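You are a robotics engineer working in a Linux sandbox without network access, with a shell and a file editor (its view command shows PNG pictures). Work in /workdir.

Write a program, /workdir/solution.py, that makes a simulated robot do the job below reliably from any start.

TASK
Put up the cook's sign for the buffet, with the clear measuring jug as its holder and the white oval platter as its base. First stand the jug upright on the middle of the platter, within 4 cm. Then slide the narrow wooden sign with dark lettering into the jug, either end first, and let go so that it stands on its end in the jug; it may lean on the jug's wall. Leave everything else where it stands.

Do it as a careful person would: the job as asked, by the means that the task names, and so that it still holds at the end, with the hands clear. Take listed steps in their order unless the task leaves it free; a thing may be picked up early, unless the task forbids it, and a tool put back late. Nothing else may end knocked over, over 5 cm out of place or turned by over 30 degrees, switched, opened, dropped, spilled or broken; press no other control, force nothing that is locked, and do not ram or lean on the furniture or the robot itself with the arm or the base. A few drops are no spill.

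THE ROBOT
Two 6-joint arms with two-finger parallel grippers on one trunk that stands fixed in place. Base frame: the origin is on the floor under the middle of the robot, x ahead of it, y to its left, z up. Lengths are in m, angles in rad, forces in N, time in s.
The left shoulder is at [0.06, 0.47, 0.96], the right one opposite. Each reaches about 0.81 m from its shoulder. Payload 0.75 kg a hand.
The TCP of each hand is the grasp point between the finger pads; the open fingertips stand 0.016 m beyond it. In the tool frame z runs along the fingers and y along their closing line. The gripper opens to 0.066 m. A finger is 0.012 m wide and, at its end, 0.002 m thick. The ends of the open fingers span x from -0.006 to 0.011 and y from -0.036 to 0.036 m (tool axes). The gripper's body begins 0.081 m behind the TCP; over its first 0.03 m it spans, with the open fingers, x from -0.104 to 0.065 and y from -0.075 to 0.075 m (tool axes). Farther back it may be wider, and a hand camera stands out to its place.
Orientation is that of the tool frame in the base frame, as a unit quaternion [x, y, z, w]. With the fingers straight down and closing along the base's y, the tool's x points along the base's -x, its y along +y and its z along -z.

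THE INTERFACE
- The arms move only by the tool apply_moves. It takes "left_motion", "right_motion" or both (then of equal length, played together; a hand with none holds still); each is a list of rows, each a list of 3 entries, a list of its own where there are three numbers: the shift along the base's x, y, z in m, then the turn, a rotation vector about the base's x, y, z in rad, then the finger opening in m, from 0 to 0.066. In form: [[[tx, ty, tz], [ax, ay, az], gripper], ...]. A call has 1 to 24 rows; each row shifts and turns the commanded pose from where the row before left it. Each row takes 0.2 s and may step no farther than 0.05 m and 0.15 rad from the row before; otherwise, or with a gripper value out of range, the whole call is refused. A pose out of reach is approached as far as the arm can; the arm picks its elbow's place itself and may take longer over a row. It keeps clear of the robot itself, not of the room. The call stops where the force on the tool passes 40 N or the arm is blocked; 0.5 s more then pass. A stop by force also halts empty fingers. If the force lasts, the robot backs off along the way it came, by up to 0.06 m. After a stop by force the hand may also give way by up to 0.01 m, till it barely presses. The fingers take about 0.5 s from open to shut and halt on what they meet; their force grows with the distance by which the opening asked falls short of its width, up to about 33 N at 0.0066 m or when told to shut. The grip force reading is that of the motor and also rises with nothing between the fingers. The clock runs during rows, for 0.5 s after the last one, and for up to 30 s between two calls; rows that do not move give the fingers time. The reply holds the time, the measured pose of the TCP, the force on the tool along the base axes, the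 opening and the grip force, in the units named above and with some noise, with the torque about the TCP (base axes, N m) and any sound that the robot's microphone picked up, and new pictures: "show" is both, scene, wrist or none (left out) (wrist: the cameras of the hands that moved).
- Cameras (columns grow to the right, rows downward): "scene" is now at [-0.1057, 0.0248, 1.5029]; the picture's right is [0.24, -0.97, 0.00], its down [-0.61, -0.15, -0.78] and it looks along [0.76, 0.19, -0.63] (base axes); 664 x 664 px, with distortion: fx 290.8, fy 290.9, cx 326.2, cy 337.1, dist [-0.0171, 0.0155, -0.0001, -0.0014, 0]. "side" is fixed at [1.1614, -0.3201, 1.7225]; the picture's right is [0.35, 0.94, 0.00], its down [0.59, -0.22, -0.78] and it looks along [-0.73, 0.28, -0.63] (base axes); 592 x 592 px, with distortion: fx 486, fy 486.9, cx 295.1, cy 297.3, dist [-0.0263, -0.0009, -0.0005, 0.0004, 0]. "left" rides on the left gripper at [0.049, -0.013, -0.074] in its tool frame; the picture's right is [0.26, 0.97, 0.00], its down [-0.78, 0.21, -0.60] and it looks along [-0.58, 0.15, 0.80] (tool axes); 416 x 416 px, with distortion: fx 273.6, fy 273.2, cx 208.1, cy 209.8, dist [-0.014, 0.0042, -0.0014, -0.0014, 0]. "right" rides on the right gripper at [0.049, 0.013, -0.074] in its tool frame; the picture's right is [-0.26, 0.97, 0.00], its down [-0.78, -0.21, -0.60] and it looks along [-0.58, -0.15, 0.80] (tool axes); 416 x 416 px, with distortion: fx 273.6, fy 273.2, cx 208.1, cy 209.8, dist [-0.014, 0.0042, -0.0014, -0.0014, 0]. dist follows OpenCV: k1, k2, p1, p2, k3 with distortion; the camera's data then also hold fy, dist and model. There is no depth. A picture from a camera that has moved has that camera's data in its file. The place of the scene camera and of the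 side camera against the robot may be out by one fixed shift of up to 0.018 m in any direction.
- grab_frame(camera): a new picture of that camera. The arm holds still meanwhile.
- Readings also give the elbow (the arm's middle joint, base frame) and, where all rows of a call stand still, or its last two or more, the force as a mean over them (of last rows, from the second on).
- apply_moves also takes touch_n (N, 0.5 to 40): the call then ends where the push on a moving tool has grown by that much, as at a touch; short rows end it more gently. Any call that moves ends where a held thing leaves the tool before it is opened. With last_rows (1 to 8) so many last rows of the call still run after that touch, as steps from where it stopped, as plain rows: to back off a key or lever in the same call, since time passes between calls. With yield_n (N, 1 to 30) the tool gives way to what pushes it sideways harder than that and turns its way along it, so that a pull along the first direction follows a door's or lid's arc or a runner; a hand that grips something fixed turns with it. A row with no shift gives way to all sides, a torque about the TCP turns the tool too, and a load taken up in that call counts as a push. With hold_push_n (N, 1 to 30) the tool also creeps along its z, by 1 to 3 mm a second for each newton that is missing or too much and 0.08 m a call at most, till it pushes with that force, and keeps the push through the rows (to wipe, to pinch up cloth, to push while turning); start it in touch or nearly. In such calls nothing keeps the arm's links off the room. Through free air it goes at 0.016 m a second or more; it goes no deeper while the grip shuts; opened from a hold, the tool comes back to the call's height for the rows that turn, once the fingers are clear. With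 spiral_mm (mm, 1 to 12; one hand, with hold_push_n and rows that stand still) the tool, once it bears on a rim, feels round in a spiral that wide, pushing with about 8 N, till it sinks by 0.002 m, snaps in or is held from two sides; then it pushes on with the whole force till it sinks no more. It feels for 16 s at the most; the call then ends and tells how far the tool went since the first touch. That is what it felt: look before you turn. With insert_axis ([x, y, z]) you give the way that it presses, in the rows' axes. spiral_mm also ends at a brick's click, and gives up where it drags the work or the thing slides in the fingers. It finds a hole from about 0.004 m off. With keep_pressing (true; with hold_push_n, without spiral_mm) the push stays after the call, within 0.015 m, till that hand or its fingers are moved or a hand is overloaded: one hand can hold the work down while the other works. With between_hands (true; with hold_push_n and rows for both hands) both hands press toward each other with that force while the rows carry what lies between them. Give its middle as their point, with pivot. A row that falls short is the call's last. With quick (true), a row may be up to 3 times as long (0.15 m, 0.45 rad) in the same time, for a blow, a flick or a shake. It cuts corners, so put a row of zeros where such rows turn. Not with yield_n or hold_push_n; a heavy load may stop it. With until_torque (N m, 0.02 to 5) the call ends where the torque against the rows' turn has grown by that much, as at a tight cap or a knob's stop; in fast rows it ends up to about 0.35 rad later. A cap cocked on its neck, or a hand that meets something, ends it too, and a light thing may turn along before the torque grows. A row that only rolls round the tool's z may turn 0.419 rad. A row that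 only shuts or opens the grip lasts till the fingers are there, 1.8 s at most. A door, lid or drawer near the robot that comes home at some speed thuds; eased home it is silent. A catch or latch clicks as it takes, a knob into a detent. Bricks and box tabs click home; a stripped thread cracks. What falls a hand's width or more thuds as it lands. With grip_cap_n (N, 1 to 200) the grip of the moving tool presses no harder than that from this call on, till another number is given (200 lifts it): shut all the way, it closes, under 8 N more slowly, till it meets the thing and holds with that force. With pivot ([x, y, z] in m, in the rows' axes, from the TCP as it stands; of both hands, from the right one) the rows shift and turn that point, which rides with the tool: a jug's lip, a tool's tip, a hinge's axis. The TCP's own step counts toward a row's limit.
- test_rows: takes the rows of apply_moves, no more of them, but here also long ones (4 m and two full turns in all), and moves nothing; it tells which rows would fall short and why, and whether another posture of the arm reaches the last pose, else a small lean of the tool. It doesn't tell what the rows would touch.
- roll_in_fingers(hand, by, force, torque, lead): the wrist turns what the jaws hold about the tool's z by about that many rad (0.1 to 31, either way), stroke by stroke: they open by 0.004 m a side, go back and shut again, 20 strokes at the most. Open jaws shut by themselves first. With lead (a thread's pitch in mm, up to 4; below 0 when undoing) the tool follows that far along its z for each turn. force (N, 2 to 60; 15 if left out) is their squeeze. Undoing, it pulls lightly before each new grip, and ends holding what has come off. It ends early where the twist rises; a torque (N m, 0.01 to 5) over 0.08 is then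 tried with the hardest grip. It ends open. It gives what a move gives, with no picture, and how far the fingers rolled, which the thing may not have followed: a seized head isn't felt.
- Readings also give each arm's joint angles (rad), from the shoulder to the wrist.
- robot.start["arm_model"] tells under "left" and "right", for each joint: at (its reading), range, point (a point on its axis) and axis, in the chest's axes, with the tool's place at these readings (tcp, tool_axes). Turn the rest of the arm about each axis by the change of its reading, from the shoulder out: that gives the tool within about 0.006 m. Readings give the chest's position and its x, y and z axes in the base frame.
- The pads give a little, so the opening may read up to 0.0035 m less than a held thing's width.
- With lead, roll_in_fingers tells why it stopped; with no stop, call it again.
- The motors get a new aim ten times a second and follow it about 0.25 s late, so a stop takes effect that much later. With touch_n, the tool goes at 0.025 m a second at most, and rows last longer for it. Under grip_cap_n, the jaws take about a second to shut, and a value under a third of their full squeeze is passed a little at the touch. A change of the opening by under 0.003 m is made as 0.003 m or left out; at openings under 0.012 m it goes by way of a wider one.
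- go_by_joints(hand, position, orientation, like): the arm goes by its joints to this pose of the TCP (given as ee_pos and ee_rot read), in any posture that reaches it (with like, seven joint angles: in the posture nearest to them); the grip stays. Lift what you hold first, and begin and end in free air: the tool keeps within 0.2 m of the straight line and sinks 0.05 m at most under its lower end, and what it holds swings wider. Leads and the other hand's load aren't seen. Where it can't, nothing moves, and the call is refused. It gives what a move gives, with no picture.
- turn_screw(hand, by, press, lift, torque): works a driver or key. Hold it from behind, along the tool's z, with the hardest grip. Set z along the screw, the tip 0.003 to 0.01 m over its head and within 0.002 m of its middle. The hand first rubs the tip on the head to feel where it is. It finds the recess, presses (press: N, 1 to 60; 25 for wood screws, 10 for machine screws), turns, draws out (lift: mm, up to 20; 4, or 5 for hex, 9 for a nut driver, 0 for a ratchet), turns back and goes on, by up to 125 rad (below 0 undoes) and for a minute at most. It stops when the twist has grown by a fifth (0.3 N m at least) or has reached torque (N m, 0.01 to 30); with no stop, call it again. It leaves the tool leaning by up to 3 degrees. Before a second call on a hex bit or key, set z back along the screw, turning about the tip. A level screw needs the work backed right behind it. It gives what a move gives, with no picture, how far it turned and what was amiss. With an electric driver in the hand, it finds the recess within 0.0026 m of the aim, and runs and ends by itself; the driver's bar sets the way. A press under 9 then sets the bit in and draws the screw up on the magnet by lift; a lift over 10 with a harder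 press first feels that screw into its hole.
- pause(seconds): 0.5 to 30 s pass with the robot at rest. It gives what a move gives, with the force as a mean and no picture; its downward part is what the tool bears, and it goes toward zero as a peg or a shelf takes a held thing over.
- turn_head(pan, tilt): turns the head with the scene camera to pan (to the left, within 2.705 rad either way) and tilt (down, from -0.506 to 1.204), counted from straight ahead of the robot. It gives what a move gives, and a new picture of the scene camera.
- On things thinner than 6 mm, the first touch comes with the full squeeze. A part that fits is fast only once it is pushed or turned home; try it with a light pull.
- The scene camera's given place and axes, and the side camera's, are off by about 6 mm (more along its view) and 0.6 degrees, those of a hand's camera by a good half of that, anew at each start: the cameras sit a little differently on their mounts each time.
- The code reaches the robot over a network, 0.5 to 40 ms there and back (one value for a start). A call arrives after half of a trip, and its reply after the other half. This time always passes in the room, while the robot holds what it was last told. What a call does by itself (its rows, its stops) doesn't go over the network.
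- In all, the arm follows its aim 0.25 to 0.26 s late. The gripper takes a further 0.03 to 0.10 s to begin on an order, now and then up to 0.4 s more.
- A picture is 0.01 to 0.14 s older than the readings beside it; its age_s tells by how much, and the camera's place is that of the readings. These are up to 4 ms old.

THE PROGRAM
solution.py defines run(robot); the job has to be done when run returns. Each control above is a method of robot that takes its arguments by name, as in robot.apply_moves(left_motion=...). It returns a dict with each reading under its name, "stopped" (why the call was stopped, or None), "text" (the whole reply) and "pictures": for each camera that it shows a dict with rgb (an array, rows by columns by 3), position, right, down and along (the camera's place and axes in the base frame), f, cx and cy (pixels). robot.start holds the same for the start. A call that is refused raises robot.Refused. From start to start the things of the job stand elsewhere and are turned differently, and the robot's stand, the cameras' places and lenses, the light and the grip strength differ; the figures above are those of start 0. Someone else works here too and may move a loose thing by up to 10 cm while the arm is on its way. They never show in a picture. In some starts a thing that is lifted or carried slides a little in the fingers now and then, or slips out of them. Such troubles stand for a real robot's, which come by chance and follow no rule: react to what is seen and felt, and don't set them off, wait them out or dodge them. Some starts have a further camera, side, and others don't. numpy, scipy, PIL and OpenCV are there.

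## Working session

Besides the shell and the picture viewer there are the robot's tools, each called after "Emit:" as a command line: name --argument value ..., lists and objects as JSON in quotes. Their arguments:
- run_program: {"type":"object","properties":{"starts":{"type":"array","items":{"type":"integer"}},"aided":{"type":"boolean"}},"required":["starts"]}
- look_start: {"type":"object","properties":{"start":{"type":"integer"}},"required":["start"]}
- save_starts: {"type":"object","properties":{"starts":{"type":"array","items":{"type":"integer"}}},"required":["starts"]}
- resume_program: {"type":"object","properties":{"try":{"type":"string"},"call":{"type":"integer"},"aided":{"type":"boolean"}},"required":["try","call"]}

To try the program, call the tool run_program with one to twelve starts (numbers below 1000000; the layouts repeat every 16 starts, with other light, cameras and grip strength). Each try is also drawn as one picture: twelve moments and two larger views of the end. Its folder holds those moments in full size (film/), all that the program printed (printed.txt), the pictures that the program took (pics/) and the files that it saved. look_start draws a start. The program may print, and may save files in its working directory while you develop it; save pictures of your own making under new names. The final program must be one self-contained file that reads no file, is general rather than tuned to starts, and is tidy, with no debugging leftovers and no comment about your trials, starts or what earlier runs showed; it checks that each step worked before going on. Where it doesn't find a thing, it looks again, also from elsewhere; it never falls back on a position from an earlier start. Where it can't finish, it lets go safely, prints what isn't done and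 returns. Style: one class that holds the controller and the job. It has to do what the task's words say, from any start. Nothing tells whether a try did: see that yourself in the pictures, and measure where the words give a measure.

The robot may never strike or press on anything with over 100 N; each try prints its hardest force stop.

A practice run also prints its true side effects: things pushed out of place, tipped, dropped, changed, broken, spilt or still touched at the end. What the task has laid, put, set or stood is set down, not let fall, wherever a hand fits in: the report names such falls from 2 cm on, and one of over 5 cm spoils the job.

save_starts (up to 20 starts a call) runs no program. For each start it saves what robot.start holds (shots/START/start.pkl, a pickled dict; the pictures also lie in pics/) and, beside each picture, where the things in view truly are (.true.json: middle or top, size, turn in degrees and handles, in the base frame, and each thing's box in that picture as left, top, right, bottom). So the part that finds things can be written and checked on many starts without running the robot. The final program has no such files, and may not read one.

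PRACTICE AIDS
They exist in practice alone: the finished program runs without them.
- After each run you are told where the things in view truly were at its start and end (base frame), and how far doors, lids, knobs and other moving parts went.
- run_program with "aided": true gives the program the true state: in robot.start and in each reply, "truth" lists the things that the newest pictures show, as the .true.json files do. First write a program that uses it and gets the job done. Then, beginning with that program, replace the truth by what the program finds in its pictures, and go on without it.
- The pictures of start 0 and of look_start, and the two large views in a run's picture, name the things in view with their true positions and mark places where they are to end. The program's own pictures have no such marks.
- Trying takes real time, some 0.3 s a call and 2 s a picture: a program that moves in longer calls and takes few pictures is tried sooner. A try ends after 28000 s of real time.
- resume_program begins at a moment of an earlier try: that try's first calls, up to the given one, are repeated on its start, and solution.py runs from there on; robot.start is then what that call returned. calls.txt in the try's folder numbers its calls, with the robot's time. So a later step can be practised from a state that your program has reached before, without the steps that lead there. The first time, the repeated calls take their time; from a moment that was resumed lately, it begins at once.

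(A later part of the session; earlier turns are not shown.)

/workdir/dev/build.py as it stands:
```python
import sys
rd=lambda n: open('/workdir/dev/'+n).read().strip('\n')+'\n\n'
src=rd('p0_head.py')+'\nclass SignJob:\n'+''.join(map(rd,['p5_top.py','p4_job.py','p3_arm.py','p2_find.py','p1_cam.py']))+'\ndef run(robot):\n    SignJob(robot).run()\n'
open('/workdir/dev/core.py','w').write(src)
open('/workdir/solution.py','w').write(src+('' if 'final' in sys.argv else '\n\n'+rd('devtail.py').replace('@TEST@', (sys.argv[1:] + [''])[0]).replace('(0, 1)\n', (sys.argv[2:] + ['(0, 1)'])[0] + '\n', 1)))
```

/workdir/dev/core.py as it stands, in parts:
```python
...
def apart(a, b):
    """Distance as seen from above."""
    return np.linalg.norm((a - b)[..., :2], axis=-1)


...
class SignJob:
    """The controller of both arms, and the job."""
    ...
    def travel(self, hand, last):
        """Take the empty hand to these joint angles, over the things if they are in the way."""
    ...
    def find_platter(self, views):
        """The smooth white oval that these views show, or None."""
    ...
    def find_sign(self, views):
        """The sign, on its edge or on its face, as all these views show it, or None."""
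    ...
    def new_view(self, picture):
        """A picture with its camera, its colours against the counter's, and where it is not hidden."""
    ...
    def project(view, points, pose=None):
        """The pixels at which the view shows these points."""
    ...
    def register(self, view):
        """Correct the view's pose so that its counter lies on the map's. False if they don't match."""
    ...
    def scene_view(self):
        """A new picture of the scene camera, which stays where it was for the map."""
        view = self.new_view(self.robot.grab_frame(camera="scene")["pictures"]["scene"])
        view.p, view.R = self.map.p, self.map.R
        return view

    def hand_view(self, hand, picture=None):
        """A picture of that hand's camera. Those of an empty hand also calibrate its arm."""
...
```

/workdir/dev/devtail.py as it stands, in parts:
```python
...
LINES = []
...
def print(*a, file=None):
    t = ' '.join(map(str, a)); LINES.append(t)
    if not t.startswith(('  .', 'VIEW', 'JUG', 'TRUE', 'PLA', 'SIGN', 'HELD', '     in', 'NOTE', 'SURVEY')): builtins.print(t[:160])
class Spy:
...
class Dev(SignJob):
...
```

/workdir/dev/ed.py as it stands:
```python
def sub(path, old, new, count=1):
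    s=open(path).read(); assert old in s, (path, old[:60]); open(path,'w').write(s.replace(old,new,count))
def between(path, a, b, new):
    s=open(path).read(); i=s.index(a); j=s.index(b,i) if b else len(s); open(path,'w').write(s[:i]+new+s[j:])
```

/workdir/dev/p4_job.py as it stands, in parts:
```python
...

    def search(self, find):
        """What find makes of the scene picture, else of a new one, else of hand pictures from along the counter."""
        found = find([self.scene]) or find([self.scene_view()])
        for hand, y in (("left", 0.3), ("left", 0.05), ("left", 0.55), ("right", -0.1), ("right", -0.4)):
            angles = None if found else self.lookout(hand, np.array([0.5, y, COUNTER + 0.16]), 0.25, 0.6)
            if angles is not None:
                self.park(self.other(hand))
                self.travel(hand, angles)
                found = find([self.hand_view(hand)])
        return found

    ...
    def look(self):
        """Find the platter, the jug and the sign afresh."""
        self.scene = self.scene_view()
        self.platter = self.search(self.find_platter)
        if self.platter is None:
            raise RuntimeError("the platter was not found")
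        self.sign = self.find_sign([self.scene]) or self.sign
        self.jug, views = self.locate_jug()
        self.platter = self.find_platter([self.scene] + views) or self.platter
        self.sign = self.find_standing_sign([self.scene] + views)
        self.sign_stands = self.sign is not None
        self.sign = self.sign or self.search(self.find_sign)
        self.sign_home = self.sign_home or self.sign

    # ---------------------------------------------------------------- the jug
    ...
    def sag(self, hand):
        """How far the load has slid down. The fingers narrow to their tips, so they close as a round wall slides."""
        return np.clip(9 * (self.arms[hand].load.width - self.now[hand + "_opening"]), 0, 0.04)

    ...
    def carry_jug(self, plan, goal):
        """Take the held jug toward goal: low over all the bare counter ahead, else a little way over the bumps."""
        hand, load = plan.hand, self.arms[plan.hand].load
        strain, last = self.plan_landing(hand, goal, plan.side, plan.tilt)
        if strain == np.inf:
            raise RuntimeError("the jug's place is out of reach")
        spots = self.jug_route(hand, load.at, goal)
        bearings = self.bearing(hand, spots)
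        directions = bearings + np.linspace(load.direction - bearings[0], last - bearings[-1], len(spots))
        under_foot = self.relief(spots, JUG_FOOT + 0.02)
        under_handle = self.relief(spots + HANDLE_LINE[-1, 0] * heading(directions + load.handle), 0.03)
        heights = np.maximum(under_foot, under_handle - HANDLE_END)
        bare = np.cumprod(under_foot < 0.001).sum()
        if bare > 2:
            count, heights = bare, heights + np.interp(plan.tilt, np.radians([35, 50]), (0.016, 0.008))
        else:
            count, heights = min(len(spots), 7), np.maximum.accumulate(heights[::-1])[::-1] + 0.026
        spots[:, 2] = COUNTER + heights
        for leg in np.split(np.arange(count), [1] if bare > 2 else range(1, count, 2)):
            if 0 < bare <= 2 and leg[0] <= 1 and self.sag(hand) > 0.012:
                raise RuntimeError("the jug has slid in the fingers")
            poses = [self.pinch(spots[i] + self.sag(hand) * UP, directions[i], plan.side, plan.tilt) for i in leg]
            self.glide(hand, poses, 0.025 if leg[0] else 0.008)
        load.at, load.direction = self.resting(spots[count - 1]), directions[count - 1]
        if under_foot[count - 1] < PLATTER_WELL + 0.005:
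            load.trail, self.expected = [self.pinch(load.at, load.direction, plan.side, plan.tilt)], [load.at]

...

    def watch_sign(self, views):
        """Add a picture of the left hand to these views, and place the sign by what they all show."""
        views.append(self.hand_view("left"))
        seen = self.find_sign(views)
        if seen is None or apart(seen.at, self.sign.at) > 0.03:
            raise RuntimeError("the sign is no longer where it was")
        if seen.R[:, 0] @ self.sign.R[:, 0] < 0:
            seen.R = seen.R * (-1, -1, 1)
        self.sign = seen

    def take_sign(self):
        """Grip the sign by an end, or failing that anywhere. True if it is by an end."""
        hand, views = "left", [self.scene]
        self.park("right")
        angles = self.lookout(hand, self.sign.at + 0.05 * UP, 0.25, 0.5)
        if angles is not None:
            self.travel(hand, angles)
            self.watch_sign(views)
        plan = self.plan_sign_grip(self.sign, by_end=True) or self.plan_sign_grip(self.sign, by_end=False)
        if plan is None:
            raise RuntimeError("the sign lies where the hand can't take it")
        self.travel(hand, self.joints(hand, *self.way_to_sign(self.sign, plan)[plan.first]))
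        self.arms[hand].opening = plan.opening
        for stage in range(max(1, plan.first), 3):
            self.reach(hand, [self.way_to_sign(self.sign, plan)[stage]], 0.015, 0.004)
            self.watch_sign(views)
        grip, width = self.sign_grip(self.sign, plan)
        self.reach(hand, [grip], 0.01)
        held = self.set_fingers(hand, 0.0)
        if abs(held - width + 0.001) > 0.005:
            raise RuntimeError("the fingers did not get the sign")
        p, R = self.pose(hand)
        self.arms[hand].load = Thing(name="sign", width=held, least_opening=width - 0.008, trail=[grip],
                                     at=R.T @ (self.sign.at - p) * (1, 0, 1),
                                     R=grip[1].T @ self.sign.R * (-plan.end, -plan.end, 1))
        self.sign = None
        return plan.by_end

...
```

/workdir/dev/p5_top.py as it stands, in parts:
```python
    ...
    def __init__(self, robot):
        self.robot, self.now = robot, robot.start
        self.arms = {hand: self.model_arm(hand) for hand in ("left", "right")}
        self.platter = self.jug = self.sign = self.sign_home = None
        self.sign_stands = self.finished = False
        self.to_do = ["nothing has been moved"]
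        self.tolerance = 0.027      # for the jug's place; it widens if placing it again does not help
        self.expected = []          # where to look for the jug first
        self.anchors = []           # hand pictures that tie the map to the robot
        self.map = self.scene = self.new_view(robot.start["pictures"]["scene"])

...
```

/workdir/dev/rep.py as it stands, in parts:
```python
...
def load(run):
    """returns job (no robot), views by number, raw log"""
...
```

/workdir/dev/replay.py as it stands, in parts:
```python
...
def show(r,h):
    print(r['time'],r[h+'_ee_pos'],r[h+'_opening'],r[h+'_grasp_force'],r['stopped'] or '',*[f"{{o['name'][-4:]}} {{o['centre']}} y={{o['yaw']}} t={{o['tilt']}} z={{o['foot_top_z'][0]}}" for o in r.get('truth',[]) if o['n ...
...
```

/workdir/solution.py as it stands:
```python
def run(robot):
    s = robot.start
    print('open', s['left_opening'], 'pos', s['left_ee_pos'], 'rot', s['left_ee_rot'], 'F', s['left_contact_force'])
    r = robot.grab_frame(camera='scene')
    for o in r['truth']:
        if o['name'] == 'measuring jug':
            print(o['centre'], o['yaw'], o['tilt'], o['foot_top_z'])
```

Emit:
resume_program --try "027_start20480" --call 164 --aided true

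```text
start 20480: the program ran to its end; ended at 232 s after 1 calls; force stops 0; side effects: measuring jug is still touched; picture: runs/032_start20480/film.png
truly, at the start (base frame, m): measuring jug middle [0.527, -0.018, 0.982], turned -97.0 degrees; serving platter middle [0.62, 0.32, 0.924], turned -90.0 degrees; wooden sign middle [0.429, 0.228, 0.932], turned 113.0 degrees; dial middle [0.67, -0.41, 0.958], turned to 0.0 degrees (shut 0.0, open 355.0); kitchen timer middle [0.67, -0.41, 0.927], turned -105.0 degrees
truly, at the end (base frame, m): measuring jug middle [0.413, 0.012, 0.993], turned -124.0 degrees; serving platter middle [0.62, 0.32, 0.924], turned -90.0 degrees; wooden sign middle [0.429, 0.228, 0.932], turned 113.0 degrees; top linen unit drawer middle [0.605, -0.134, 0.78], slid to 0.0 (shut 0.0, open 0.495); sauce bowl middle [0.69, -0.2, 0.933], turned -90.0 degrees; dial middle [0.67, -0.41, 0.958], turned to 0.0 degrees (shut 0.0, open 355.0); kitchen timer middle [0.67, -0.41, 0.927], turned -105.0 degrees
truly, parts that move: dial turns from 0 (shut) to 355 (open) degrees: 0 at the start, 0 to 0 on the way, 0 at the end; top linen unit drawer slides from 0 (shut) to 495 (open) mm: 0 at the start, 0 to 0 on the way, 0 at the end; tongs lock ring slides from 0 (shut) to 13 (open) mm: -0 at the start, -0 to -0 on the way, -0 at the end; pan unit drawer slides from 0 (shut) to 495 (open) mm: 0 at the start, 0 to 0 on the way, 0 at the end; second linen unit drawer slides from 0 (shut) to 495 (open) mm: 0 at the start, 0 to 0 on the way, 0 at the end
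open 0.0065 pos [0.3697, 0.0119, 1.0315] rot [0.723, -0.642, 0.194, 0.162] F [15.8, -18.8, 3.3]
[0.413, 0.012, 0.993] -124.0 1 [0.919, 1.068]
```

```bash
cd /workdir/dev && python3 - <<'EOF'
from ed import sub
sub('p5_top.py','''        self.expected = []          # where to look for the jug first
''','''        self.allowed_sag = 0.012    # for the jug in the fingers; it widens if gripping it again does not help
        self.expected = []          # where to look for the jug first
''')
sub('p4_job.py','''            if 0 < bare <= 2 and leg[0] <= 1 and self.sag(hand) > 0.012:
''','''            if 0 < bare <= 2 and leg[0] <= 1 and self.sag(hand) > self.allowed_sag:
                self.allowed_sag += 0.01
''')
EOF
python3 build.py final && cd .. && diff dev/old/v6/final_28of28.py solution.py; awk 'length>120' solution.py | wc -l; md5sum solution.py
```

```text
119a120
>         self.allowed_sag = 0.012    # for the jug in the fingers; it widens if gripping it again does not help
464c465,466
<             if 0 < bare <= 2 and leg[0] <= 1 and self.sag(hand) > 0.012:
---
>             if 0 < bare <= 2 and leg[0] <= 1 and self.sag(hand) > self.allowed_sag:
>                 self.allowed_sag += 0.01
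0
aaed67bc64783322dec0a2786d932b0d  solution.py
```

Emit:
run_program --starts '[31212,31213,31214,31215,31216,31217,31218,31219,31220,31221,31222,31223]' --aided false

```text
start 31212: the program ran to its end; ended at 245 s after 169 calls; force stops 0; side effects: none; picture: runs/033_start31212/film.png
truly, at the start (base frame, m): measuring jug middle [0.471, -0.111, 0.982], turned -140.0 degrees; serving platter middle [0.64, 0.385, 0.924], turned -90.0 degrees; wooden sign middle [0.437, 0.362, 0.932], turned 70.0 degrees; dial middle [0.67, -0.41, 0.958], turned to 0.0 degrees (shut 0.0, open 355.0); kitchen timer middle [0.67, -0.41, 0.927], turned -105.0 degrees
truly, at the end (base frame, m): measuring jug middle [0.648, 0.372, 0.989], turned -78.0 degrees; serving platter middle [0.64, 0.385, 0.924], turned -90.0 degrees; wooden sign middle [0.646, 0.384, 1.005], turned 103.0 degrees; dial middle [0.67, -0.41, 0.958], turned to 0.0 degrees (shut 0.0, open 355.0); kitchen timer middle [0.67, -0.41, 0.927], turned -105.0 degrees
truly, parts that move: dial turns from 0 (shut) to 355 (open) degrees: 0 at the start, 0 to 0 on the way, 0 at the end; top linen unit drawer slides from 0 (shut) to 495 (open) mm: 0 at the start, 0 to 0 on the way, 0 at the end; tongs lock ring slides from 0 (shut) to 13 (open) mm: -0 at the start, -0 to -0 on the way, -0 at the end; second linen unit drawer slides from 0 (shut) to 495 (open) mm: 0 at the start, 0 to 0 on the way, 0 at the end; pan unit drawer slides from 0 (shut) to 495 (open) mm: 0 at the start, 0 to 0 on the way, 0 at the end; heat dial turns from 0 (shut) to 220 (open) degrees: 40 at the start, 40 to 40 on the way, 40 at the end
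Trouble: the jug has slid in the fingers
Done.

start 31213: the program ran to its end; ended at 153 s after 108 calls; force stops 0; side effects: none; picture: runs/033_start31213/film.png
truly, at the start (base frame, m): measuring jug middle [0.366, -0.126, 0.982], turned 100.0 degrees; serving platter middle [0.498, 0.233, 0.924], turned -88.0 degrees; wooden sign middle [0.306, 0.143, 0.932], turned -103.0 degrees; dial middle [0.57, -0.51, 0.958], turned to 0.0 degrees (shut 0.0, open 355.0); kitchen timer middle [0.57, -0.51, 0.927], turned -105.0 degrees; sauce bowl middle [0.59, -0.3, 0.933], turned -90.0 degrees; sauce spoon middle [0.61, -0.4, 0.919], turned 3.0 degrees; green tomato slice middle [0.6, 0.659, 0.92], turned 98.0 degrees; pan unit drawer middle [0.506, 0.37, 0.786], slid to 0.0 (shut 0.0, open 0.495)
truly, at the end (base frame, m): measuring jug middle [0.499, 0.232, 0.989], turned 119.0 degrees; serving platter middle [0.498, 0.233, 0.924], turned -88.0 degrees; wooden sign middle [0.505, 0.22, 1.005], turned -56.0 degrees; dial middle [0.57, -0.51, 0.958], turned to 0.0 degrees (shut 0.0, open 355.0); kitchen timer middle [0.57, -0.51, 0.927], turned -105.0 degrees; sauce bowl middle [0.59, -0.3, 0.933], turned -90.0 degrees; sauce spoon middle [0.61, -0.4, 0.919], turned 3.0 degrees; green tomato slice middle [0.6, 0.659, 0.92], turned 98.0 degrees; pan unit drawer middle [0.506, 0.37, 0.786], slid to 0.0 (shut 0.0, open 0.495)
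truly, parts that move: dial turns from 0 (shut) to 355 (open) degrees: 0 at the start, 0 to 0 on the way, 0 at the end; pan unit drawer slides from 0 (shut) to 495 (open) mm: 0 at the start, 0 to 0 on the way, 0 at the end; top linen unit drawer slides from 0 (shut) to 495 (open) mm: 0 at the start, 0 to 0 on the way, 0 at the end; ketchup bottle flip lid turns from 0 (shut) to 150 (open) degrees: -0 at the start, -0 to -0 on the way, -0 at the end; tongs lock ring slides from 0 (shut) to 13 (open) mm: -0 at the start, -0 to -0 on the way, -0 at the end; second linen unit drawer slides from 0 (shut) to 495 (open) mm: 0 at the start, 0 to 0 on the way, 0 at the end; heat dial turns from 0 (shut) to 220 (open) degrees: 40 at the start, 40 to 40 on the way, 40 at the end
Done.

start 31214: the program ran to its end; ended at 177 s after 121 calls; force stops 0; side effects: none; picture: runs/033_start31214/film.png
truly, at the start (base frame, m): measuring jug middle [0.458, -0.131, 0.982], turned -175.0 degrees; serving platter middle [0.57, 0.17, 0.924], turned -90.0 degrees; wooden sign middle [0.373, 0.195, 0.932], turned -104.0 degrees; dial middle [0.62, -0.56, 0.958], turned to 0.0 degrees (shut 0.0, open 355.0); kitchen timer middle [0.62, -0.56, 0.927], turned -105.0 degrees; sauce bowl middle [0.64, -0.35, 0.933], turned -90.0 degrees; green tomato slice middle [0.65, 0.609, 0.92], turned 98.0 degrees
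truly, at the end (base frame, m): measuring jug middle [0.574, 0.17, 0.989], turned -158.0 degrees; serving platter middle [0.57, 0.17, 0.924], turned -90.0 degrees; wooden sign middle [0.589, 0.176, 1.005], turned 20.0 degrees; dial middle [0.62, -0.56, 0.958], turned to 0.0 degrees (shut 0.0, open 355.0); kitchen timer middle [0.62, -0.56, 0.927], turned -105.0 degrees; sauce bowl middle [0.64, -0.35, 0.933], turned -90.0 degrees; green tomato slice middle [0.65, 0.609, 0.92], turned 98.0 degrees
truly, parts that move: dial turns from 0 (shut) to 355 (open) degrees: 0 at the start, 0 to 0 on the way, 0 at the end; top linen unit drawer slides from 0 (shut) to 495 (open) mm: 0 at the start, 0 to 0 on the way, 0 at the end; ketchup bottle flip lid turns from 0 (shut) to 150 (open) degrees: -0 at the start, -0 to -0 on the way, -0 at the end; tongs lock ring slides from 0 (shut) to 13 (open) mm: -0 at the start, -0 to -0 on the way, -0 at the end; second linen unit drawer slides from 0 (shut) to 495 (open) mm: 0 at the start, 0 to 0 on the way, 0 at the end; pan unit drawer slides from 0 (shut) to 495 (open) mm: 0 at the start, 0 to 0 on the way, 0 at the end; heat dial turns from 0 (shut) to 220 (open) degrees: 40 at the start, 40 to 40 on the way, 40 at the end
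Done.

start 31215: the program ran to its end; ended at 220 s after 146 calls; force stops 0; side effects: none; picture: runs/033_start31215/film.png
truly, at the start (base frame, m): measuring jug middle [0.382, -0.151, 0.982], turned 107.0 degrees; serving platter middle [0.555, 0.303, 0.924], turned -92.0 degrees; wooden sign middle [0.312, 0.176, 0.932], turned -70.0 degrees; dial middle [0.57, -0.51, 0.958], turned to 0.0 degrees (shut 0.0, open 355.0); kitchen timer middle [0.57, -0.51, 0.927], turned -105.0 degrees; sauce bowl middle [0.59, -0.3, 0.933], turned -90.0 degrees; sauce spoon middle [0.61, -0.4, 0.919], turned 3.0 degrees; green tomato slice middle [0.6, 0.659, 0.92], turned 98.0 degrees; pan unit drawer middle [0.506, 0.37, 0.786], slid to 0.0 (shut 0.0, open 0.495)
truly, at the end (base frame, m): measuring jug middle [0.557, 0.295, 0.989], turned 136.0 degrees; serving platter middle [0.555, 0.303, 0.924], turned -92.0 degrees; wooden sign middle [0.413, 0.26, 0.933], turned -77.0 degrees; dial middle [0.57, -0.51, 0.958], turned to 0.0 degrees (shut 0.0, open 355.0); kitchen timer middle [0.57, -0.51, 0.927], turned -105.0 degrees; sauce bowl middle [0.59, -0.3, 0.933], turned -90.0 degrees; sauce spoon middle [0.61, -0.4, 0.919], turned 3.0 degrees; green tomato slice middle [0.6, 0.659, 0.92], turned 98.0 degrees; pan unit drawer middle [0.506, 0.37, 0.786], slid to 0.0 (shut 0.0, open 0.495)
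truly, parts that move: dial turns from 0 (shut) to 355 (open) degrees: 0 at the start, 0 to 0 on the way, 0 at the end; pan unit drawer slides from 0 (shut) to 495 (open) mm: 0 at the start, 0 to 0 on the way, 0 at the end; ketchup bottle flip lid turns from 0 (shut) to 150 (open) degrees: -0 at the start, -0 to -0 on the way, -0 at the end; top linen unit drawer slides from 0 (shut) to 495 (open) mm: 0 at the start, 0 to 0 on the way, 0 at the end; tongs lock ring slides from 0 (shut) to 13 (open) mm: -0 at the start, -0 to -0 on the way, -0 at the end; second linen unit drawer slides from 0 (shut) to 495 (open) mm: 0 at the start, 0 to 0 on the way, 0 at the end; heat dial turns from 0 (shut) to 220 (open) degrees: 40 at the start, 40 to 40 on the way, 40 at the end
Trouble: the sign slipped out of the left hand
Trouble: the sign is no longer where it was
Trouble: the sign is no longer where it was
Trouble: the sign is no longer where it was
Trouble: the sign is no longer where it was
Not done: the sign does not stand in the jug

start 31216: the program ran to its end; ended at 196 s after 135 calls; force stops 0; side effects: none; picture: runs/033_start31216/film.png
truly, at the start (base frame, m): measuring jug middle [0.527, -0.018, 0.982], turned -97.0 degrees; serving platter middle [0.62, 0.32, 0.924], turned -90.0 degrees; wooden sign middle [0.429, 0.228, 0.932], turned 113.0 degrees; dial middle [0.67, -0.41, 0.958], turned to 0.0 degrees (shut 0.0, open 355.0); kitchen timer middle [0.67, -0.41, 0.927], turned -105.0 degrees
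truly, at the end (base frame, m): measuring jug middle [0.621, 0.308, 0.989], turned -77.0 degrees; serving platter middle [0.62, 0.32, 0.924], turned -90.0 degrees; wooden sign middle [0.616, 0.319, 1.005], turned -84.0 degrees; dial middle [0.67, -0.41, 0.958], turned to 0.0 degrees (shut 0.0, open 355.0); kitchen timer middle [0.67, -0.41, 0.927], turned -105.0 degrees
truly, parts that move: dial turns from 0 (shut) to 355 (open) degrees: 0 at the start, 0 to 0 on the way, 0 at the end; pan unit drawer slides from 0 (shut) to 495 (open) mm: 0 at the start, 0 to 0 on the way, 0 at the end; tongs lock ring slides from 0 (shut) to 13 (open) mm: -0 at the start, -0 to -0 on the way, -0 at the end; top linen unit drawer slides from 0 (shut) to 495 (open) mm: 0 at the start, 0 to 0 on the way, 0 at the end; ketchup bottle flip lid turns from 0 (shut) to 150 (open) degrees: -0 at the start, -0 to -0 on the way, -0 at the end; heat dial turns from 0 (shut) to 220 (open) degrees: 40 at the start, 40 to 40 on the way, 40 at the end
Trouble: the jug is no longer where it was
Done.

start 31217: the program ran to its end; ended at 217 s after 148 calls; force stops 0; side effects: none; picture: runs/033_start31217/film.png
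truly, at the start (base frame, m): measuring jug middle [0.429, 0.027, 0.982], turned -16.0 degrees; serving platter middle [0.62, 0.32, 0.924], turned -90.0 degrees; wooden sign middle [0.389, 0.325, 0.932], turned 110.0 degrees; dial middle [0.67, -0.41, 0.958], turned to 0.0 degrees (shut 0.0, open 355.0); kitchen timer middle [0.67, -0.41, 0.927], turned -105.0 degrees
truly, at the end (base frame, m): measuring jug middle [0.634, 0.34, 0.989], turned 51.0 degrees; serving platter middle [0.62, 0.32, 0.924], turned -90.0 degrees; wooden sign middle [0.623, 0.33, 1.005], turned 60.0 degrees; dial middle [0.67, -0.41, 0.958], turned to 0.0 degrees (shut 0.0, open 355.0); kitchen timer middle [0.67, -0.41, 0.927], turned -105.0 degrees
truly, parts that move: dial turns from 0 (shut) to 355 (open) degrees: 0 at the start, 0 to 0 on the way, 0 at the end; top linen unit drawer slides from 0 (shut) to 495 (open) mm: 0 at the start, 0 to 0 on the way, 0 at the end; tongs lock ring slides from 0 (shut) to 13 (open) mm: -0 at the start, -0 to -0 on the way, -0 at the end; second linen unit drawer slides from 0 (shut) to 495 (open) mm: 0 at the start, 0 to 0 on the way, 0 at the end; heat dial turns from 0 (shut) to 220 (open) degrees: 40 at the start, 40 to 40 on the way, 40 at the end; pan unit drawer slides from 0 (shut) to 495 (open) mm: 0 at the start, 0 to 0 on the way, 0 at the end
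Trouble: the jug is no longer where it was
Trouble: the jug has slid in the fingers
Done.

start 31218: the program ran to its end; ended at 164 s after 111 calls; force stops 0; side effects: none; picture: runs/033_start31218/film.png
truly, at the start (base frame, m): measuring jug middle [0.535, -0.098, 0.982], turned -111.0 degrees; serving platter middle [0.52, 0.22, 0.924], turned -90.0 degrees; wooden sign middle [0.294, 0.249, 0.932], turned -118.0 degrees; dial middle [0.57, -0.51, 0.958], turned to 0.0 degrees (shut 0.0, open 355.0); kitchen timer middle [0.57, -0.51, 0.927], turned -105.0 degrees; sauce bowl middle [0.59, -0.3, 0.933], turned -90.0 degrees; sauce spoon middle [0.61, -0.4, 0.919], turned 3.0 degrees; green tomato slice middle [0.6, 0.659, 0.92], turned 98.0 degrees; pan unit drawer middle [0.506, 0.37, 0.786], slid to 0.0 (shut 0.0, open 0.495)
truly, at the end (base frame, m): measuring jug middle [0.526, 0.211, 0.989], turned -69.0 degrees; serving platter middle [0.52, 0.22, 0.924], turned -90.0 degrees; wooden sign middle [0.524, 0.226, 1.005], turned 125.0 degrees; dial middle [0.57, -0.51, 0.958], turned to 0.0 degrees (shut 0.0, open 355.0); kitchen timer middle [0.57, -0.51, 0.927], turned -105.0 degrees; sauce bowl middle [0.59, -0.3, 0.933], turned -90.0 degrees; sauce spoon middle [0.61, -0.4, 0.919], turned 3.0 degrees; green tomato slice middle [0.6, 0.659, 0.92], turned 98.0 degrees; pan unit drawer middle [0.506, 0.37, 0.786], slid to 0.0 (shut 0.0, open 0.495)
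truly, parts that move: dial turns from 0 (shut) to 355 (open) degrees: 0 at the start, 0 to 0 on the way, 0 at the end; pan unit drawer slides from 0 (shut) to 495 (open) mm: 0 at the start, 0 to 0 on the way, 0 at the end; ketchup bottle flip lid turns from 0 (shut) to 150 (open) degrees: -0 at the start, -0 to -0 on the way, -0 at the end; top linen unit drawer slides from 0 (shut) to 495 (open) mm: 0 at the start, 0 to 0 on the way, 0 at the end; tongs lock ring slides from 0 (shut) to 13 (open) mm: -0 at the start, -0 to -0 on the way, -0 at the end; heat dial turns from 0 (shut) to 220 (open) degrees: 40 at the start, 40 to 40 on the way, 40 at the end; second linen unit drawer slides from 0 (shut) to 495 (open) mm: 0 at the start, 0 to 0 on the way, 0 at the end
Done.

start 31219: the program ran to its end; ended at 163 s after 113 calls; force stops 0; side effects: none; picture: runs/033_start31219/film.png
truly, at the start (base frame, m): measuring jug middle [0.47, -0.159, 0.982], turned -131.0 degrees; serving platter middle [0.68, 0.285, 0.924], turned -86.0 degrees; wooden sign middle [0.448, 0.137, 0.932], turned 93.0 degrees
truly, at the end (base frame, m): measuring jug middle [0.661, 0.273, 0.989], turned -71.0 degrees; serving platter middle [0.68, 0.285, 0.924], turned -86.0 degrees; wooden sign middle [0.656, 0.288, 1.005], turned -68.0 degrees
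truly, parts that move: dial turns from 0 (shut) to 355 (open) degrees: 0 at the start, 0 to 0 on the way, 0 at the end; top linen unit drawer slides from 0 (shut) to 495 (open) mm: 0 at the start, 0 to 0 on the way, 0 at the end; tongs lock ring slides from 0 (shut) to 13 (open) mm: -0 at the start, -0 to -0 on the way, -0 at the end; pan unit drawer slides from 0 (shut) to 495 (open) mm: 0 at the start, 0 to 0 on the way, 0 at the end; heat dial turns from 0 (shut) to 220 (open) degrees: 40 at the start, 40 to 40 on the way, 40 at the end
Done.

start 31220: the program ran to its end; ended at 405 s after 273 calls; force stops 0; side effects: none; picture: runs/033_start31220/film.png
truly, at the start (base frame, m): measuring jug middle [0.55, -0.008, 0.982], turned 66.0 degrees; serving platter middle [0.551, 0.352, 0.924], turned 100.0 degrees; wooden sign middle [0.359, 0.186, 0.932], turned 89.0 degrees; dial middle [0.62, -0.46, 0.958], turned to 0.0 degrees (shut 0.0, open 355.0); kitchen timer middle [0.62, -0.46, 0.927], turned -105.0 degrees
truly, at the end (base frame, m): measuring jug middle [0.548, 0.349, 0.989], turned 114.0 degrees; serving platter middle [0.55, 0.356, 0.924], turned 103.0 degrees; wooden sign middle [0.549, 0.333, 1.005], turned 119.0 degrees; dial middle [0.62, -0.46, 0.958], turned to 0.0 degrees (shut 0.0, open 355.0); kitchen timer middle [0.62, -0.46, 0.927], turned -105.0 degrees
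truly, parts that move: dial turns from 0 (shut) to 355 (open) degrees: 0 at the start, 0 to 0 on the way, 0 at the end; ketchup bottle flip lid turns from 0 (shut) to 150 (open) degrees: -0 at the start, -0 to -0 on the way, -0 at the end; top linen unit drawer slides from 0 (shut) to 495 (open) mm: 0 at the start, 0 to 0 on the way, 0 at the end; tongs lock ring slides from 0 (shut) to 13 (open) mm: -0 at the start, -0 to -0 on the way, -0 at the end; heat dial turns from 0 (shut) to 220 (open) degrees: 40 at the start, 40 to 40 on the way, 40 at the end; second linen unit drawer slides from 0 (shut) to 495 (open) mm: 0 at the start, 0 to 0 on the way, 0 at the end; pan unit drawer slides from 0 (shut) to 495 (open) mm: 0 at the start, 0 to 0 on the way, 0 at the end
Trouble: the jug is no longer where it was
Trouble: the jug has slid in the fingers
Trouble: the sign slipped out of the left hand
Trouble: the jug is no longer where it was
Done.

start 31221: the program ran to its end; ended at 164 s after 114 calls; force stops 0; side effects: none; picture: runs/033_start31221/film.png
truly, at the start (base frame, m): measuring jug middle [0.406, -0.117, 0.982], turned -117.0 degrees; serving platter middle [0.578, 0.336, 0.924], turned 97.0 degrees; wooden sign middle [0.358, 0.196, 0.932], turned -62.0 degrees; dial middle [0.62, -0.46, 0.958], turned to 0.0 degrees (shut 0.0, open 355.0); kitchen timer middle [0.62, -0.46, 0.927], turned -105.0 degrees
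truly, at the end (base frame, m): measuring jug middle [0.592, 0.324, 0.989], turned -49.0 degrees; serving platter middle [0.578, 0.336, 0.924], turned 97.0 degrees; wooden sign middle [0.581, 0.334, 1.005], turned 119.0 degrees; dial middle [0.62, -0.46, 0.958], turned to 0.0 degrees (shut 0.0, open 355.0); kitchen timer middle [0.62, -0.46, 0.927], turned -105.0 degrees
truly, parts that move: dial turns from 0 (shut) to 355 (open) degrees: 0 at the start, 0 to 0 on the way, 0 at the end; top linen unit drawer slides from 0 (shut) to 495 (open) mm: 0 at the start, 0 to 0 on the way, 0 at the end; tongs lock ring slides from 0 (shut) to 13 (open) mm: -0 at the start, -0 to -0 on the way, -0 at the end; second linen unit drawer slides from 0 (shut) to 495 (open) mm: 0 at the start, 0 to 0 on the way, 0 at the end; pan unit drawer slides from 0 (shut) to 495 (open) mm: 0 at the start, 0 to 0 on the way, 0 at the end; heat dial turns from 0 (shut) to 220 (open) degrees: 40 at the start, 40 to 40 on the way, 40 at the end
Done.

start 31222: the program ran to its end; ended at 167 s after 115 calls; force stops 0; side effects: none; picture: runs/033_start31222/film.png
truly, at the start (base frame, m): measuring jug middle [0.452, -0.03, 0.982], turned 45.0 degrees; serving platter middle [0.579, 0.335, 0.924], turned 94.0 degrees; wooden sign middle [0.377, 0.349, 0.932], turned -117.0 degrees; dial middle [0.67, -0.36, 0.958], turned to 0.0 degrees (shut 0.0, open 355.0); kitchen timer middle [0.67, -0.36, 0.927], turned -105.0 degrees
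truly, at the end (base frame, m): measuring jug middle [0.58, 0.333, 0.989], turned 106.0 degrees; serving platter middle [0.579, 0.335, 0.924], turned 94.0 degrees; wooden sign middle [0.581, 0.32, 1.005], turned 117.0 degrees; dial middle [0.67, -0.36, 0.958], turned to 0.0 degrees (shut 0.0, open 355.0)
truly, parts that move: dial turns from 0 (shut) to 355 (open) degrees: 0 at the start, 0 to 0 on the way, 0 at the end; top linen unit drawer slides from 0 (shut) to 495 (open) mm: 0 at the start, 0 to 0 on the way, 0 at the end; second linen unit drawer slides from 0 (shut) to 495 (open) mm: 0 at the start, 0 to 0 on the way, 0 at the end; tongs lock ring slides from 0 (shut) to 13 (open) mm: -0 at the start, -0 to -0 on the way, -0 at the end; pan unit drawer slides from 0 (shut) to 495 (open) mm: 0 at the start, 0 to 0 on the way, 0 at the end; heat dial turns from 0 (shut) to 220 (open) degrees: 40 at the start, 40 to 40 on the way, 40 at the end
Done.

start 31223: the program ran to its end; ended at 147 s after 104 calls; force stops 0; side effects: none; picture: runs/033_start31223/film.png
truly, at the start (base frame, m): measuring jug middle [0.574, 0.002, 0.982], turned 42.0 degrees; serving platter middle [0.604, 0.323, 0.924], turned 81.0 degrees; wooden sign middle [0.381, 0.374, 0.932], turned 81.0 degrees; dial middle [0.67, -0.41, 0.958], turned to 0.0 degrees (shut 0.0, open 355.0); kitchen timer middle [0.67, -0.41, 0.927], turned -105.0 degrees
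truly, at the end (base frame, m): measuring jug middle [0.618, 0.334, 0.989], turned 37.0 degrees; serving platter middle [0.604, 0.323, 0.924], turned 81.0 degrees; wooden sign middle [0.605, 0.325, 1.005], turned 42.0 degrees; dial middle [0.67, -0.41, 0.958], turned to 0.0 degrees (shut 0.0, open 355.0); kitchen timer middle [0.67, -0.41, 0.927], turned -105.0 degrees
truly, parts that move: dial turns from 0 (shut) to 355 (open) degrees: 0 at the start, 0 to 0 on the way, 0 at the end; ketchup bottle flip lid turns from 0 (shut) to 150 (open) degrees: -0 at the start, -0 to -0 on the way, -0 at the end; top linen unit drawer slides from 0 (shut) to 495 (open) mm: 0 at the start, 0 to 0 on the way, 0 at the end; tongs lock ring slides from 0 (shut) to 13 (open) mm: -0 at the start, -0 to -0 on the way, -0 at the end; pan unit drawer slides from 0 (shut) to 495 (open) mm: 0 at the start, 0 to 0 on the way, 0 at the end; heat dial turns from 0 (shut) to 220 (open) degrees: 40 at the start, 40 to 40 on the way, 40 at the end; second linen unit drawer slides from 0 (shut) to 495 (open) mm: 0 at the start, 0 to 0 on the way, 0 at the end
Done.
```

```bash
cd /workdir && cp solution.py dev/old/v6/final_11of12.py && awk '{printf "%s:%s%s ", $1, substr($4,1,2), ($1%10==0?"("$2"s)":"")}' runs/033_start31215/calls.txt | cut -d' ' -f70- ; echo; ls runs/033_start31215/pics | grep png | tail -32 | tr '\n' ' '; python3 - <<'EOF'
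import cv2,glob,numpy as np
fs=sorted(glob.glob('/workdir/runs/033_start31215/pics/*.png'))[-18:-6]
ts=[]
for f in fs:
    t=cv2.resize(cv2.imread(f),(330,330),interpolation=cv2.INTER_AREA); cv2.putText(t,f.split('/')[-1][:-4],(4,18),0,0.6,(0,255,255),2); ts.append(t)
cv2.imwrite('/workdir/dev/m.png',np.vstack([np.hstack(ts[i:i+4]) for i in range(0,12,4)]))
EOF
```

```text
70:ap(91.8s) 71:go 72:go 73:ap 74:gr 75:go 76:go 77:gr 78:go 79:gr 80:go(109.5s) 81:gr 82:go 83:go 84:ap 85:gr 86:ap 87:gr 88:ap 89:ap 90:ap(131.0s) 91:gr 92:gr 93:ap 94:ap 95:ap 96:go 97:ap 98:gr 99:go 100:go(146.8s) 101:gr 102:go 103:gr 104:gr 105:go 106:gr 107:ap 108:ap 109:go 110:go(163.0s) 111:gr 112:go 113:go 114:gr 115:go 116:gr 117:go 118:gr 119:ap 120:ap(178.1s) 121:go 122:go 123:gr 124:go 125:go 126:gr 127:go 128:gr 129:go 130:gr(192.0s) 131:ap 132:ap 133:go 134:go 135:gr 136:go 137:go 138:gr 139:go 140:gr(206.6s) 141:go 142:gr 143:ap 144:ap 145:go 146:go 

058_left.png 063_scene.png 064_left.png 069_scene.png 070_left.png 074_scene.png 075_left.png 086_scene.png 089_left.png 092_left.png 094_left.png 099_left.png 102_left.png 107_scene.png 108_left.png 115_scene.png 118_left.png 120_left.png 121_scene.png 123_left.png 129_scene.png 132_left.png 134_left.png 137_left.png 142_scene.png 145_left.png 147_left.png 150_left.png 155_scene.png 158_left.png 160_left.png 163_left.png 
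```

View /workdir/dev/m.png

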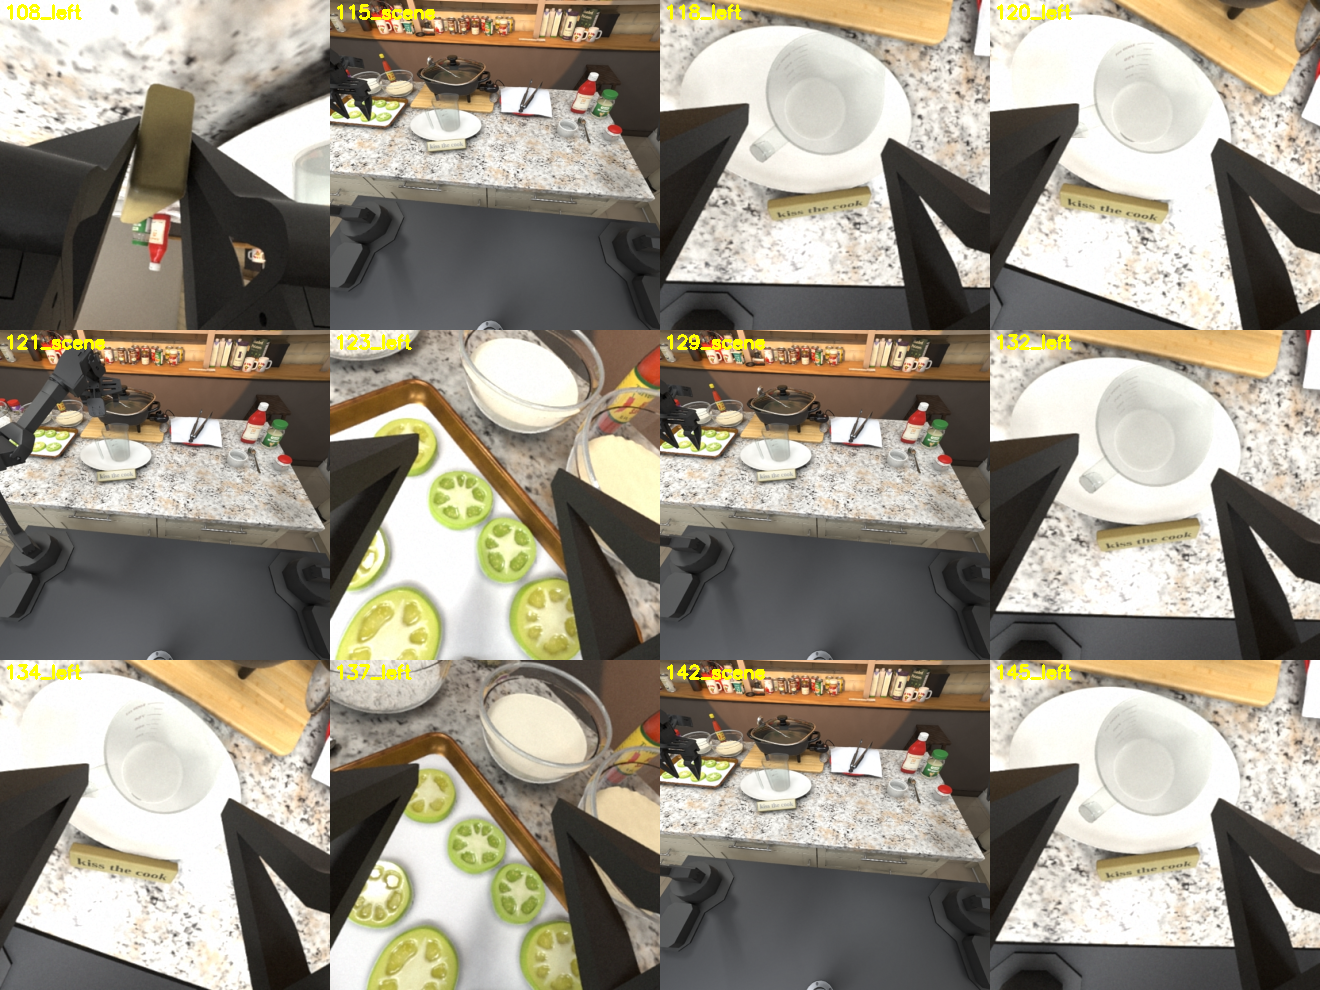

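```bash
cd /workdir && sed -n 1,30p dev/t30.py | cut -c1-200; cat > dev/t40.py <<'EOF'
import sys,glob,json,cv2,numpy as np,pickle
sys.path.insert(0,'/workdir/dev')
from core import *
np.set_printoptions(precision=3,suppress=True,linewidth=200)
def pic(f):
    d=json.load(open(f[:-4]+'.json')); d['rgb']=cv2.imread(f)[...,::-1].copy(); return d
def bare(run):
    j=SignJob.__new__(SignJob); j.platter=j.jug=j.sign=None
    j.map=j.scene=j.new_view(pic(f'{run}/pics/000_scene.png')); return j
if __name__=='__main__':
    run='/workdir/runs/033_start31215'; j=bare(run); j.platter=j.find_platter([j.scene]); ts=[]
    for n in ('000_scene','115_scene','121_scene','129_scene','118_left','132_left'):
        v=j.new_view(pic(f'{run}/pics/{n}.png'))
        if 'left' in n: print('reg',j.register(v))
        f=j.find_sign([v]); print(n,f and (f.at,f.R[2],round(f.score,2)))
        im=v.rgb.astype(np.uint8)[...,::-1].copy(); m=im.copy(); m[v.olive>0]=(255,0,255); m[v.clear==0]=(255,128,0)
        if n in('115_scene','000_scene'): ts+= [cv2.resize(x[150:370,0:330],(660,440),interpolation=cv2.INTER_CUBIC) for x in (im,m)]
        if n=='115_scene':
            c=j.project(v,np.array([0.413,0.26,0.935])).astype(int); print(c); t=v.tone[c[1]-8:c[1]+12,c[0]+12]; print(np.c_[t[:,1],t[:,1]-t[:,2],t[:,0]-t[:,1]].round(2).T)
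    cv2.imwrite('/workdir/dev/m.png',np.vstack([np.hstack(ts[:2]),np.hstack(ts[2:])]))
EOF
python3 dev/t40.py
```

```text
# offline plan of the jug's route on true layouts
import sys,json,glob,pickle; sys.path.insert(0,'/workdir/dev')
from rep import *
import time
def make(s):
    st=pickle.load(open(f'/workdir/shots/{s}/start.pkl','rb'))
    job=SignJob.__new__(SignJob); job.robot=Rob(); job.robot.start=job.now=st
    job.arms={h:job.model_arm(h) for h in ('left','right')}
    job.map=job.scene=job.new_view(st['pictures']['scene'])
    th={o['name']:o for f in glob.glob(f'/workdir/shots/{s}/pics/*.true.json') for o in json.load(open(f))['things']}
    p,j,g=th['serving platter'],th['measuring jug'],th['wooden sign']; y=np.radians(j['yaw'])
    job.platter=Thing(at=np.array(p['centre'][:2]+[COUNTER+PLATTER_WELL]),yaw=np.radians(p['yaw']))
    job.jug=Thing(at=np.array(j['centre'][:2]+[COUNTER])-0.015*heading(y),yaw=y)
    job.sign=Thing(at=np.array(g['centre']),R=turn(np.radians(g['yaw'])*UP)); job.expected=[]
    return job
P=lambda p:(int((0.65-p[1])*420),int((0.8-p[0])*420))
def draw(job):
    im=np.full((250,400,3),255,np.uint8)
    cv2.polylines(im,[np.array([P(job.platter.at+turn(job.platter.yaw*UP)@(np.append(PLATTER_AXES,0)*heading(a))) for a in np.linspace(0,6.28,40)])],True,(130,130,130),1,cv2.LINE_AA)
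    cv2.fillConvexPoly(im,cv2.convexHull(np.array([P(p) for p in job.sign_points(job.sign.at,job.sign.R)])),(0,140,0))
    cv2.rectangle(im,(0,0),(399,249),(0,0,0)); return im
if __name__=='__main__':
  ims=[]
  for s in range(16):
    job=make(s); im=draw(job); txt=[]; t=time.time()
    for rnd in range(3):
        plan=job.choose_jug_move(); arm=job.arms[plan.hand]; legs=[]
        def take(plan): arm.load=Thing(name='jug',trail=[],at=job.jug.at,direction=plan.direction,handle=job.jug.yaw-plan.direction)
        def glide(hand,poses,pace=0):
            if pace!=0.025: return
000_scene (array([0.314, 0.183, 0.932]), array([-0.   , -0.001,  1.   ]), np.float64(0.97))
115_scene (array([0.787, 0.766, 0.911]), array([ 0.055,  0.845, -0.532]), np.float64(0.76))
[237 292]
[[ 0.12  0.12  0.11  0.11  0.08  0.02 -0.05 -0.06 -0.04 -0.02  0.01  0.04  0.03  0.02 -0.03 -0.24 -0.58 -0.66 -0.57 -0.43]
 [ 0.05  0.05  0.05  0.05  0.04  0.03  0.02  0.02  0.03  0.04  0.06  0.08  0.09  0.11  0.13  0.16  0.18  0.1   0.02 -0.02]
 [-0.   -0.01 -0.01 -0.01 -0.01 -0.01 -0.01 -0.01 -0.01 -0.01 -0.01 -0.    0.    0.    0.01  0.02  0.03  0.02 -0.01 -0.02]]
121_scene (array([0.801, 0.859, 0.903]), array([-0.118,  0.873, -0.474]), np.float64(0.77))
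129_scene (array([0.789, 0.882, 0.924]), array([ 0.019, -0.665,  0.747]), np.float64(0.69))
reg True
118_left (array([0.419, 0.269, 0.933]), array([ 0.002, -0.008,  1.   ]), np.float64(0.89))
reg True
132_left (array([0.419, 0.269, 0.933]), array([ 0.001, -0.008,  1.   ]), np.float64(0.88))
```

View /workdir/dev/m.png

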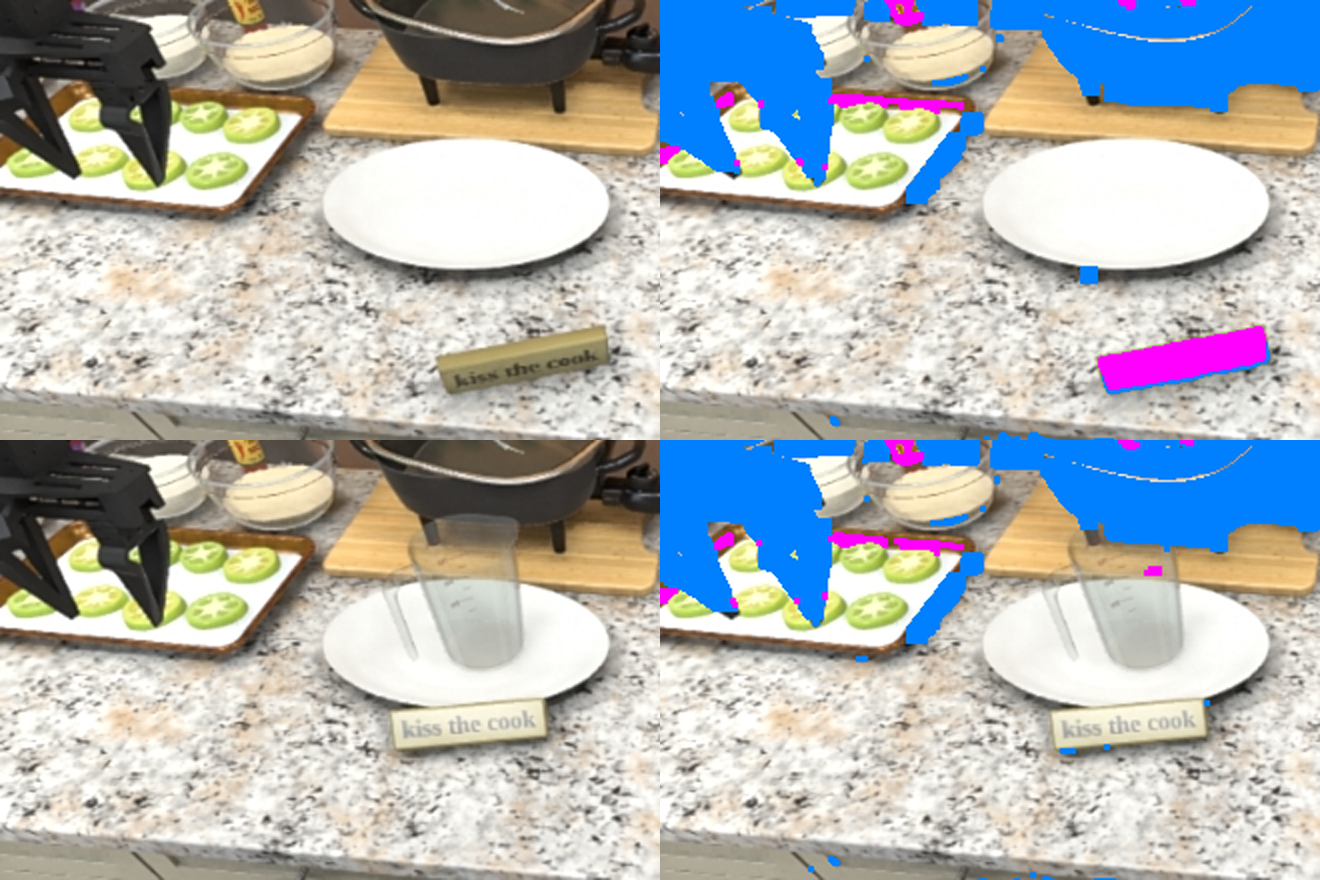

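```bash
cd /workdir/dev && python3 - <<'EOF'
from ed import sub
f='p4_job.py'
sub(f,'''    def search(self, find):
        """What find makes of the scene picture, else of a new one, else of hand pictures from along the counter."""
        found = find([self.scene]) or find([self.scene_view()])
''','''    def search(self, find, close_only=False):
        """What find makes of the scene picture, else of a new one, else of hand pictures from along the counter."""
        found = None if close_only else find([self.scene]) or find([self.scene_view()])
''')
sub(f,'''        self.sign = self.sign or self.search(self.find_sign)
        self.sign_home = self.sign_home or self.sign
''','''        self.sign = self.sign or self.search(self.find_sign, close_only=self.sign_missed)
        self.sign_home, self.sign_missed = self.sign_home or self.sign, False
''')
sub(f,'''    def watch_sign(self, views):
        """Add a picture of the left hand to these views, and place the sign by what they all show."""
        views.append(self.hand_view("left"))
        seen = self.find_sign(views)
        if seen is None or apart(seen.at, self.sign.at) > 0.03:
            raise RuntimeError("the sign is no longer where it was")
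''','''    def watch_sign(self, views, within):
        """Add a picture of the left hand to these views, and place the sign by the latest ones that agree on it."""
        views.append(self.hand_view("left"))
        while views:
            seen = self.find_sign(views)
            if seen and apart(seen.at, self.sign.at) < within:
                break
            del views[0]
        else:
            self.sign_missed = True
            raise RuntimeError("the sign is not where it was seen")
''')
sub(f,'''            self.travel(hand, angles)
            self.watch_sign(views)
''','''            self.travel(hand, angles)
            self.watch_sign(views, 0.12)
''')
sub(f,'''            self.watch_sign(views)
        grip, width''','''            self.watch_sign(views, 0.03)
        grip, width''')
sub('p5_top.py','''        self.sign_stands = self.finished = False
''','''        self.sign_stands = self.sign_missed = self.finished = False
''')
EOF
cat > resume_tail.py <<'EOF'


def run(robot):
    spy = Spy(robot); now = robot.start; t = time.process_time()
    spy.start = dict(pickle.load(open('/workdir/shots/@START@/start.pkl', 'rb')), truth=now.get('truth') or [{'name': ''}])
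    job = Dev(spy)
    for hand in job.arms: job.hand_view(hand, spy.start['pictures'][hand])
    job.now = now; job.expected = [np.array(@JUG@)]; job.sign_home = job.find_sign([job.map]); job.tolerance = 0.036
    real = job.hand_view
    job.hand_view = lambda hand, picture=None: None if picture is not None else real(hand)
    try: job.run()
    finally: print('cpu', time.process_time() - t); open('full.txt', 'w').write('\n'.join(LINES) + '\n')
EOF
python3 build.py && sed 's/@START@/31215/; s/@JUG@/[0.568, 0.285, 0.916]/' resume_tail.py >> ../solution.py; tail -3 ../solution.py
```

```text
    job.hand_view = lambda hand, picture=None: None if picture is not None else real(hand)
    try: job.run()
    finally: print('cpu', time.process_time() - t); open('full.txt', 'w').write('\n'.join(LINES) + '\n')
```

Emit:
save_starts --starts '[31215]'

```text
shots/31215: start.pkl, pics/000_scene.true.json, pics/000_right.true.json, pics/000_left.true.json, pics/000_side.true.json
```

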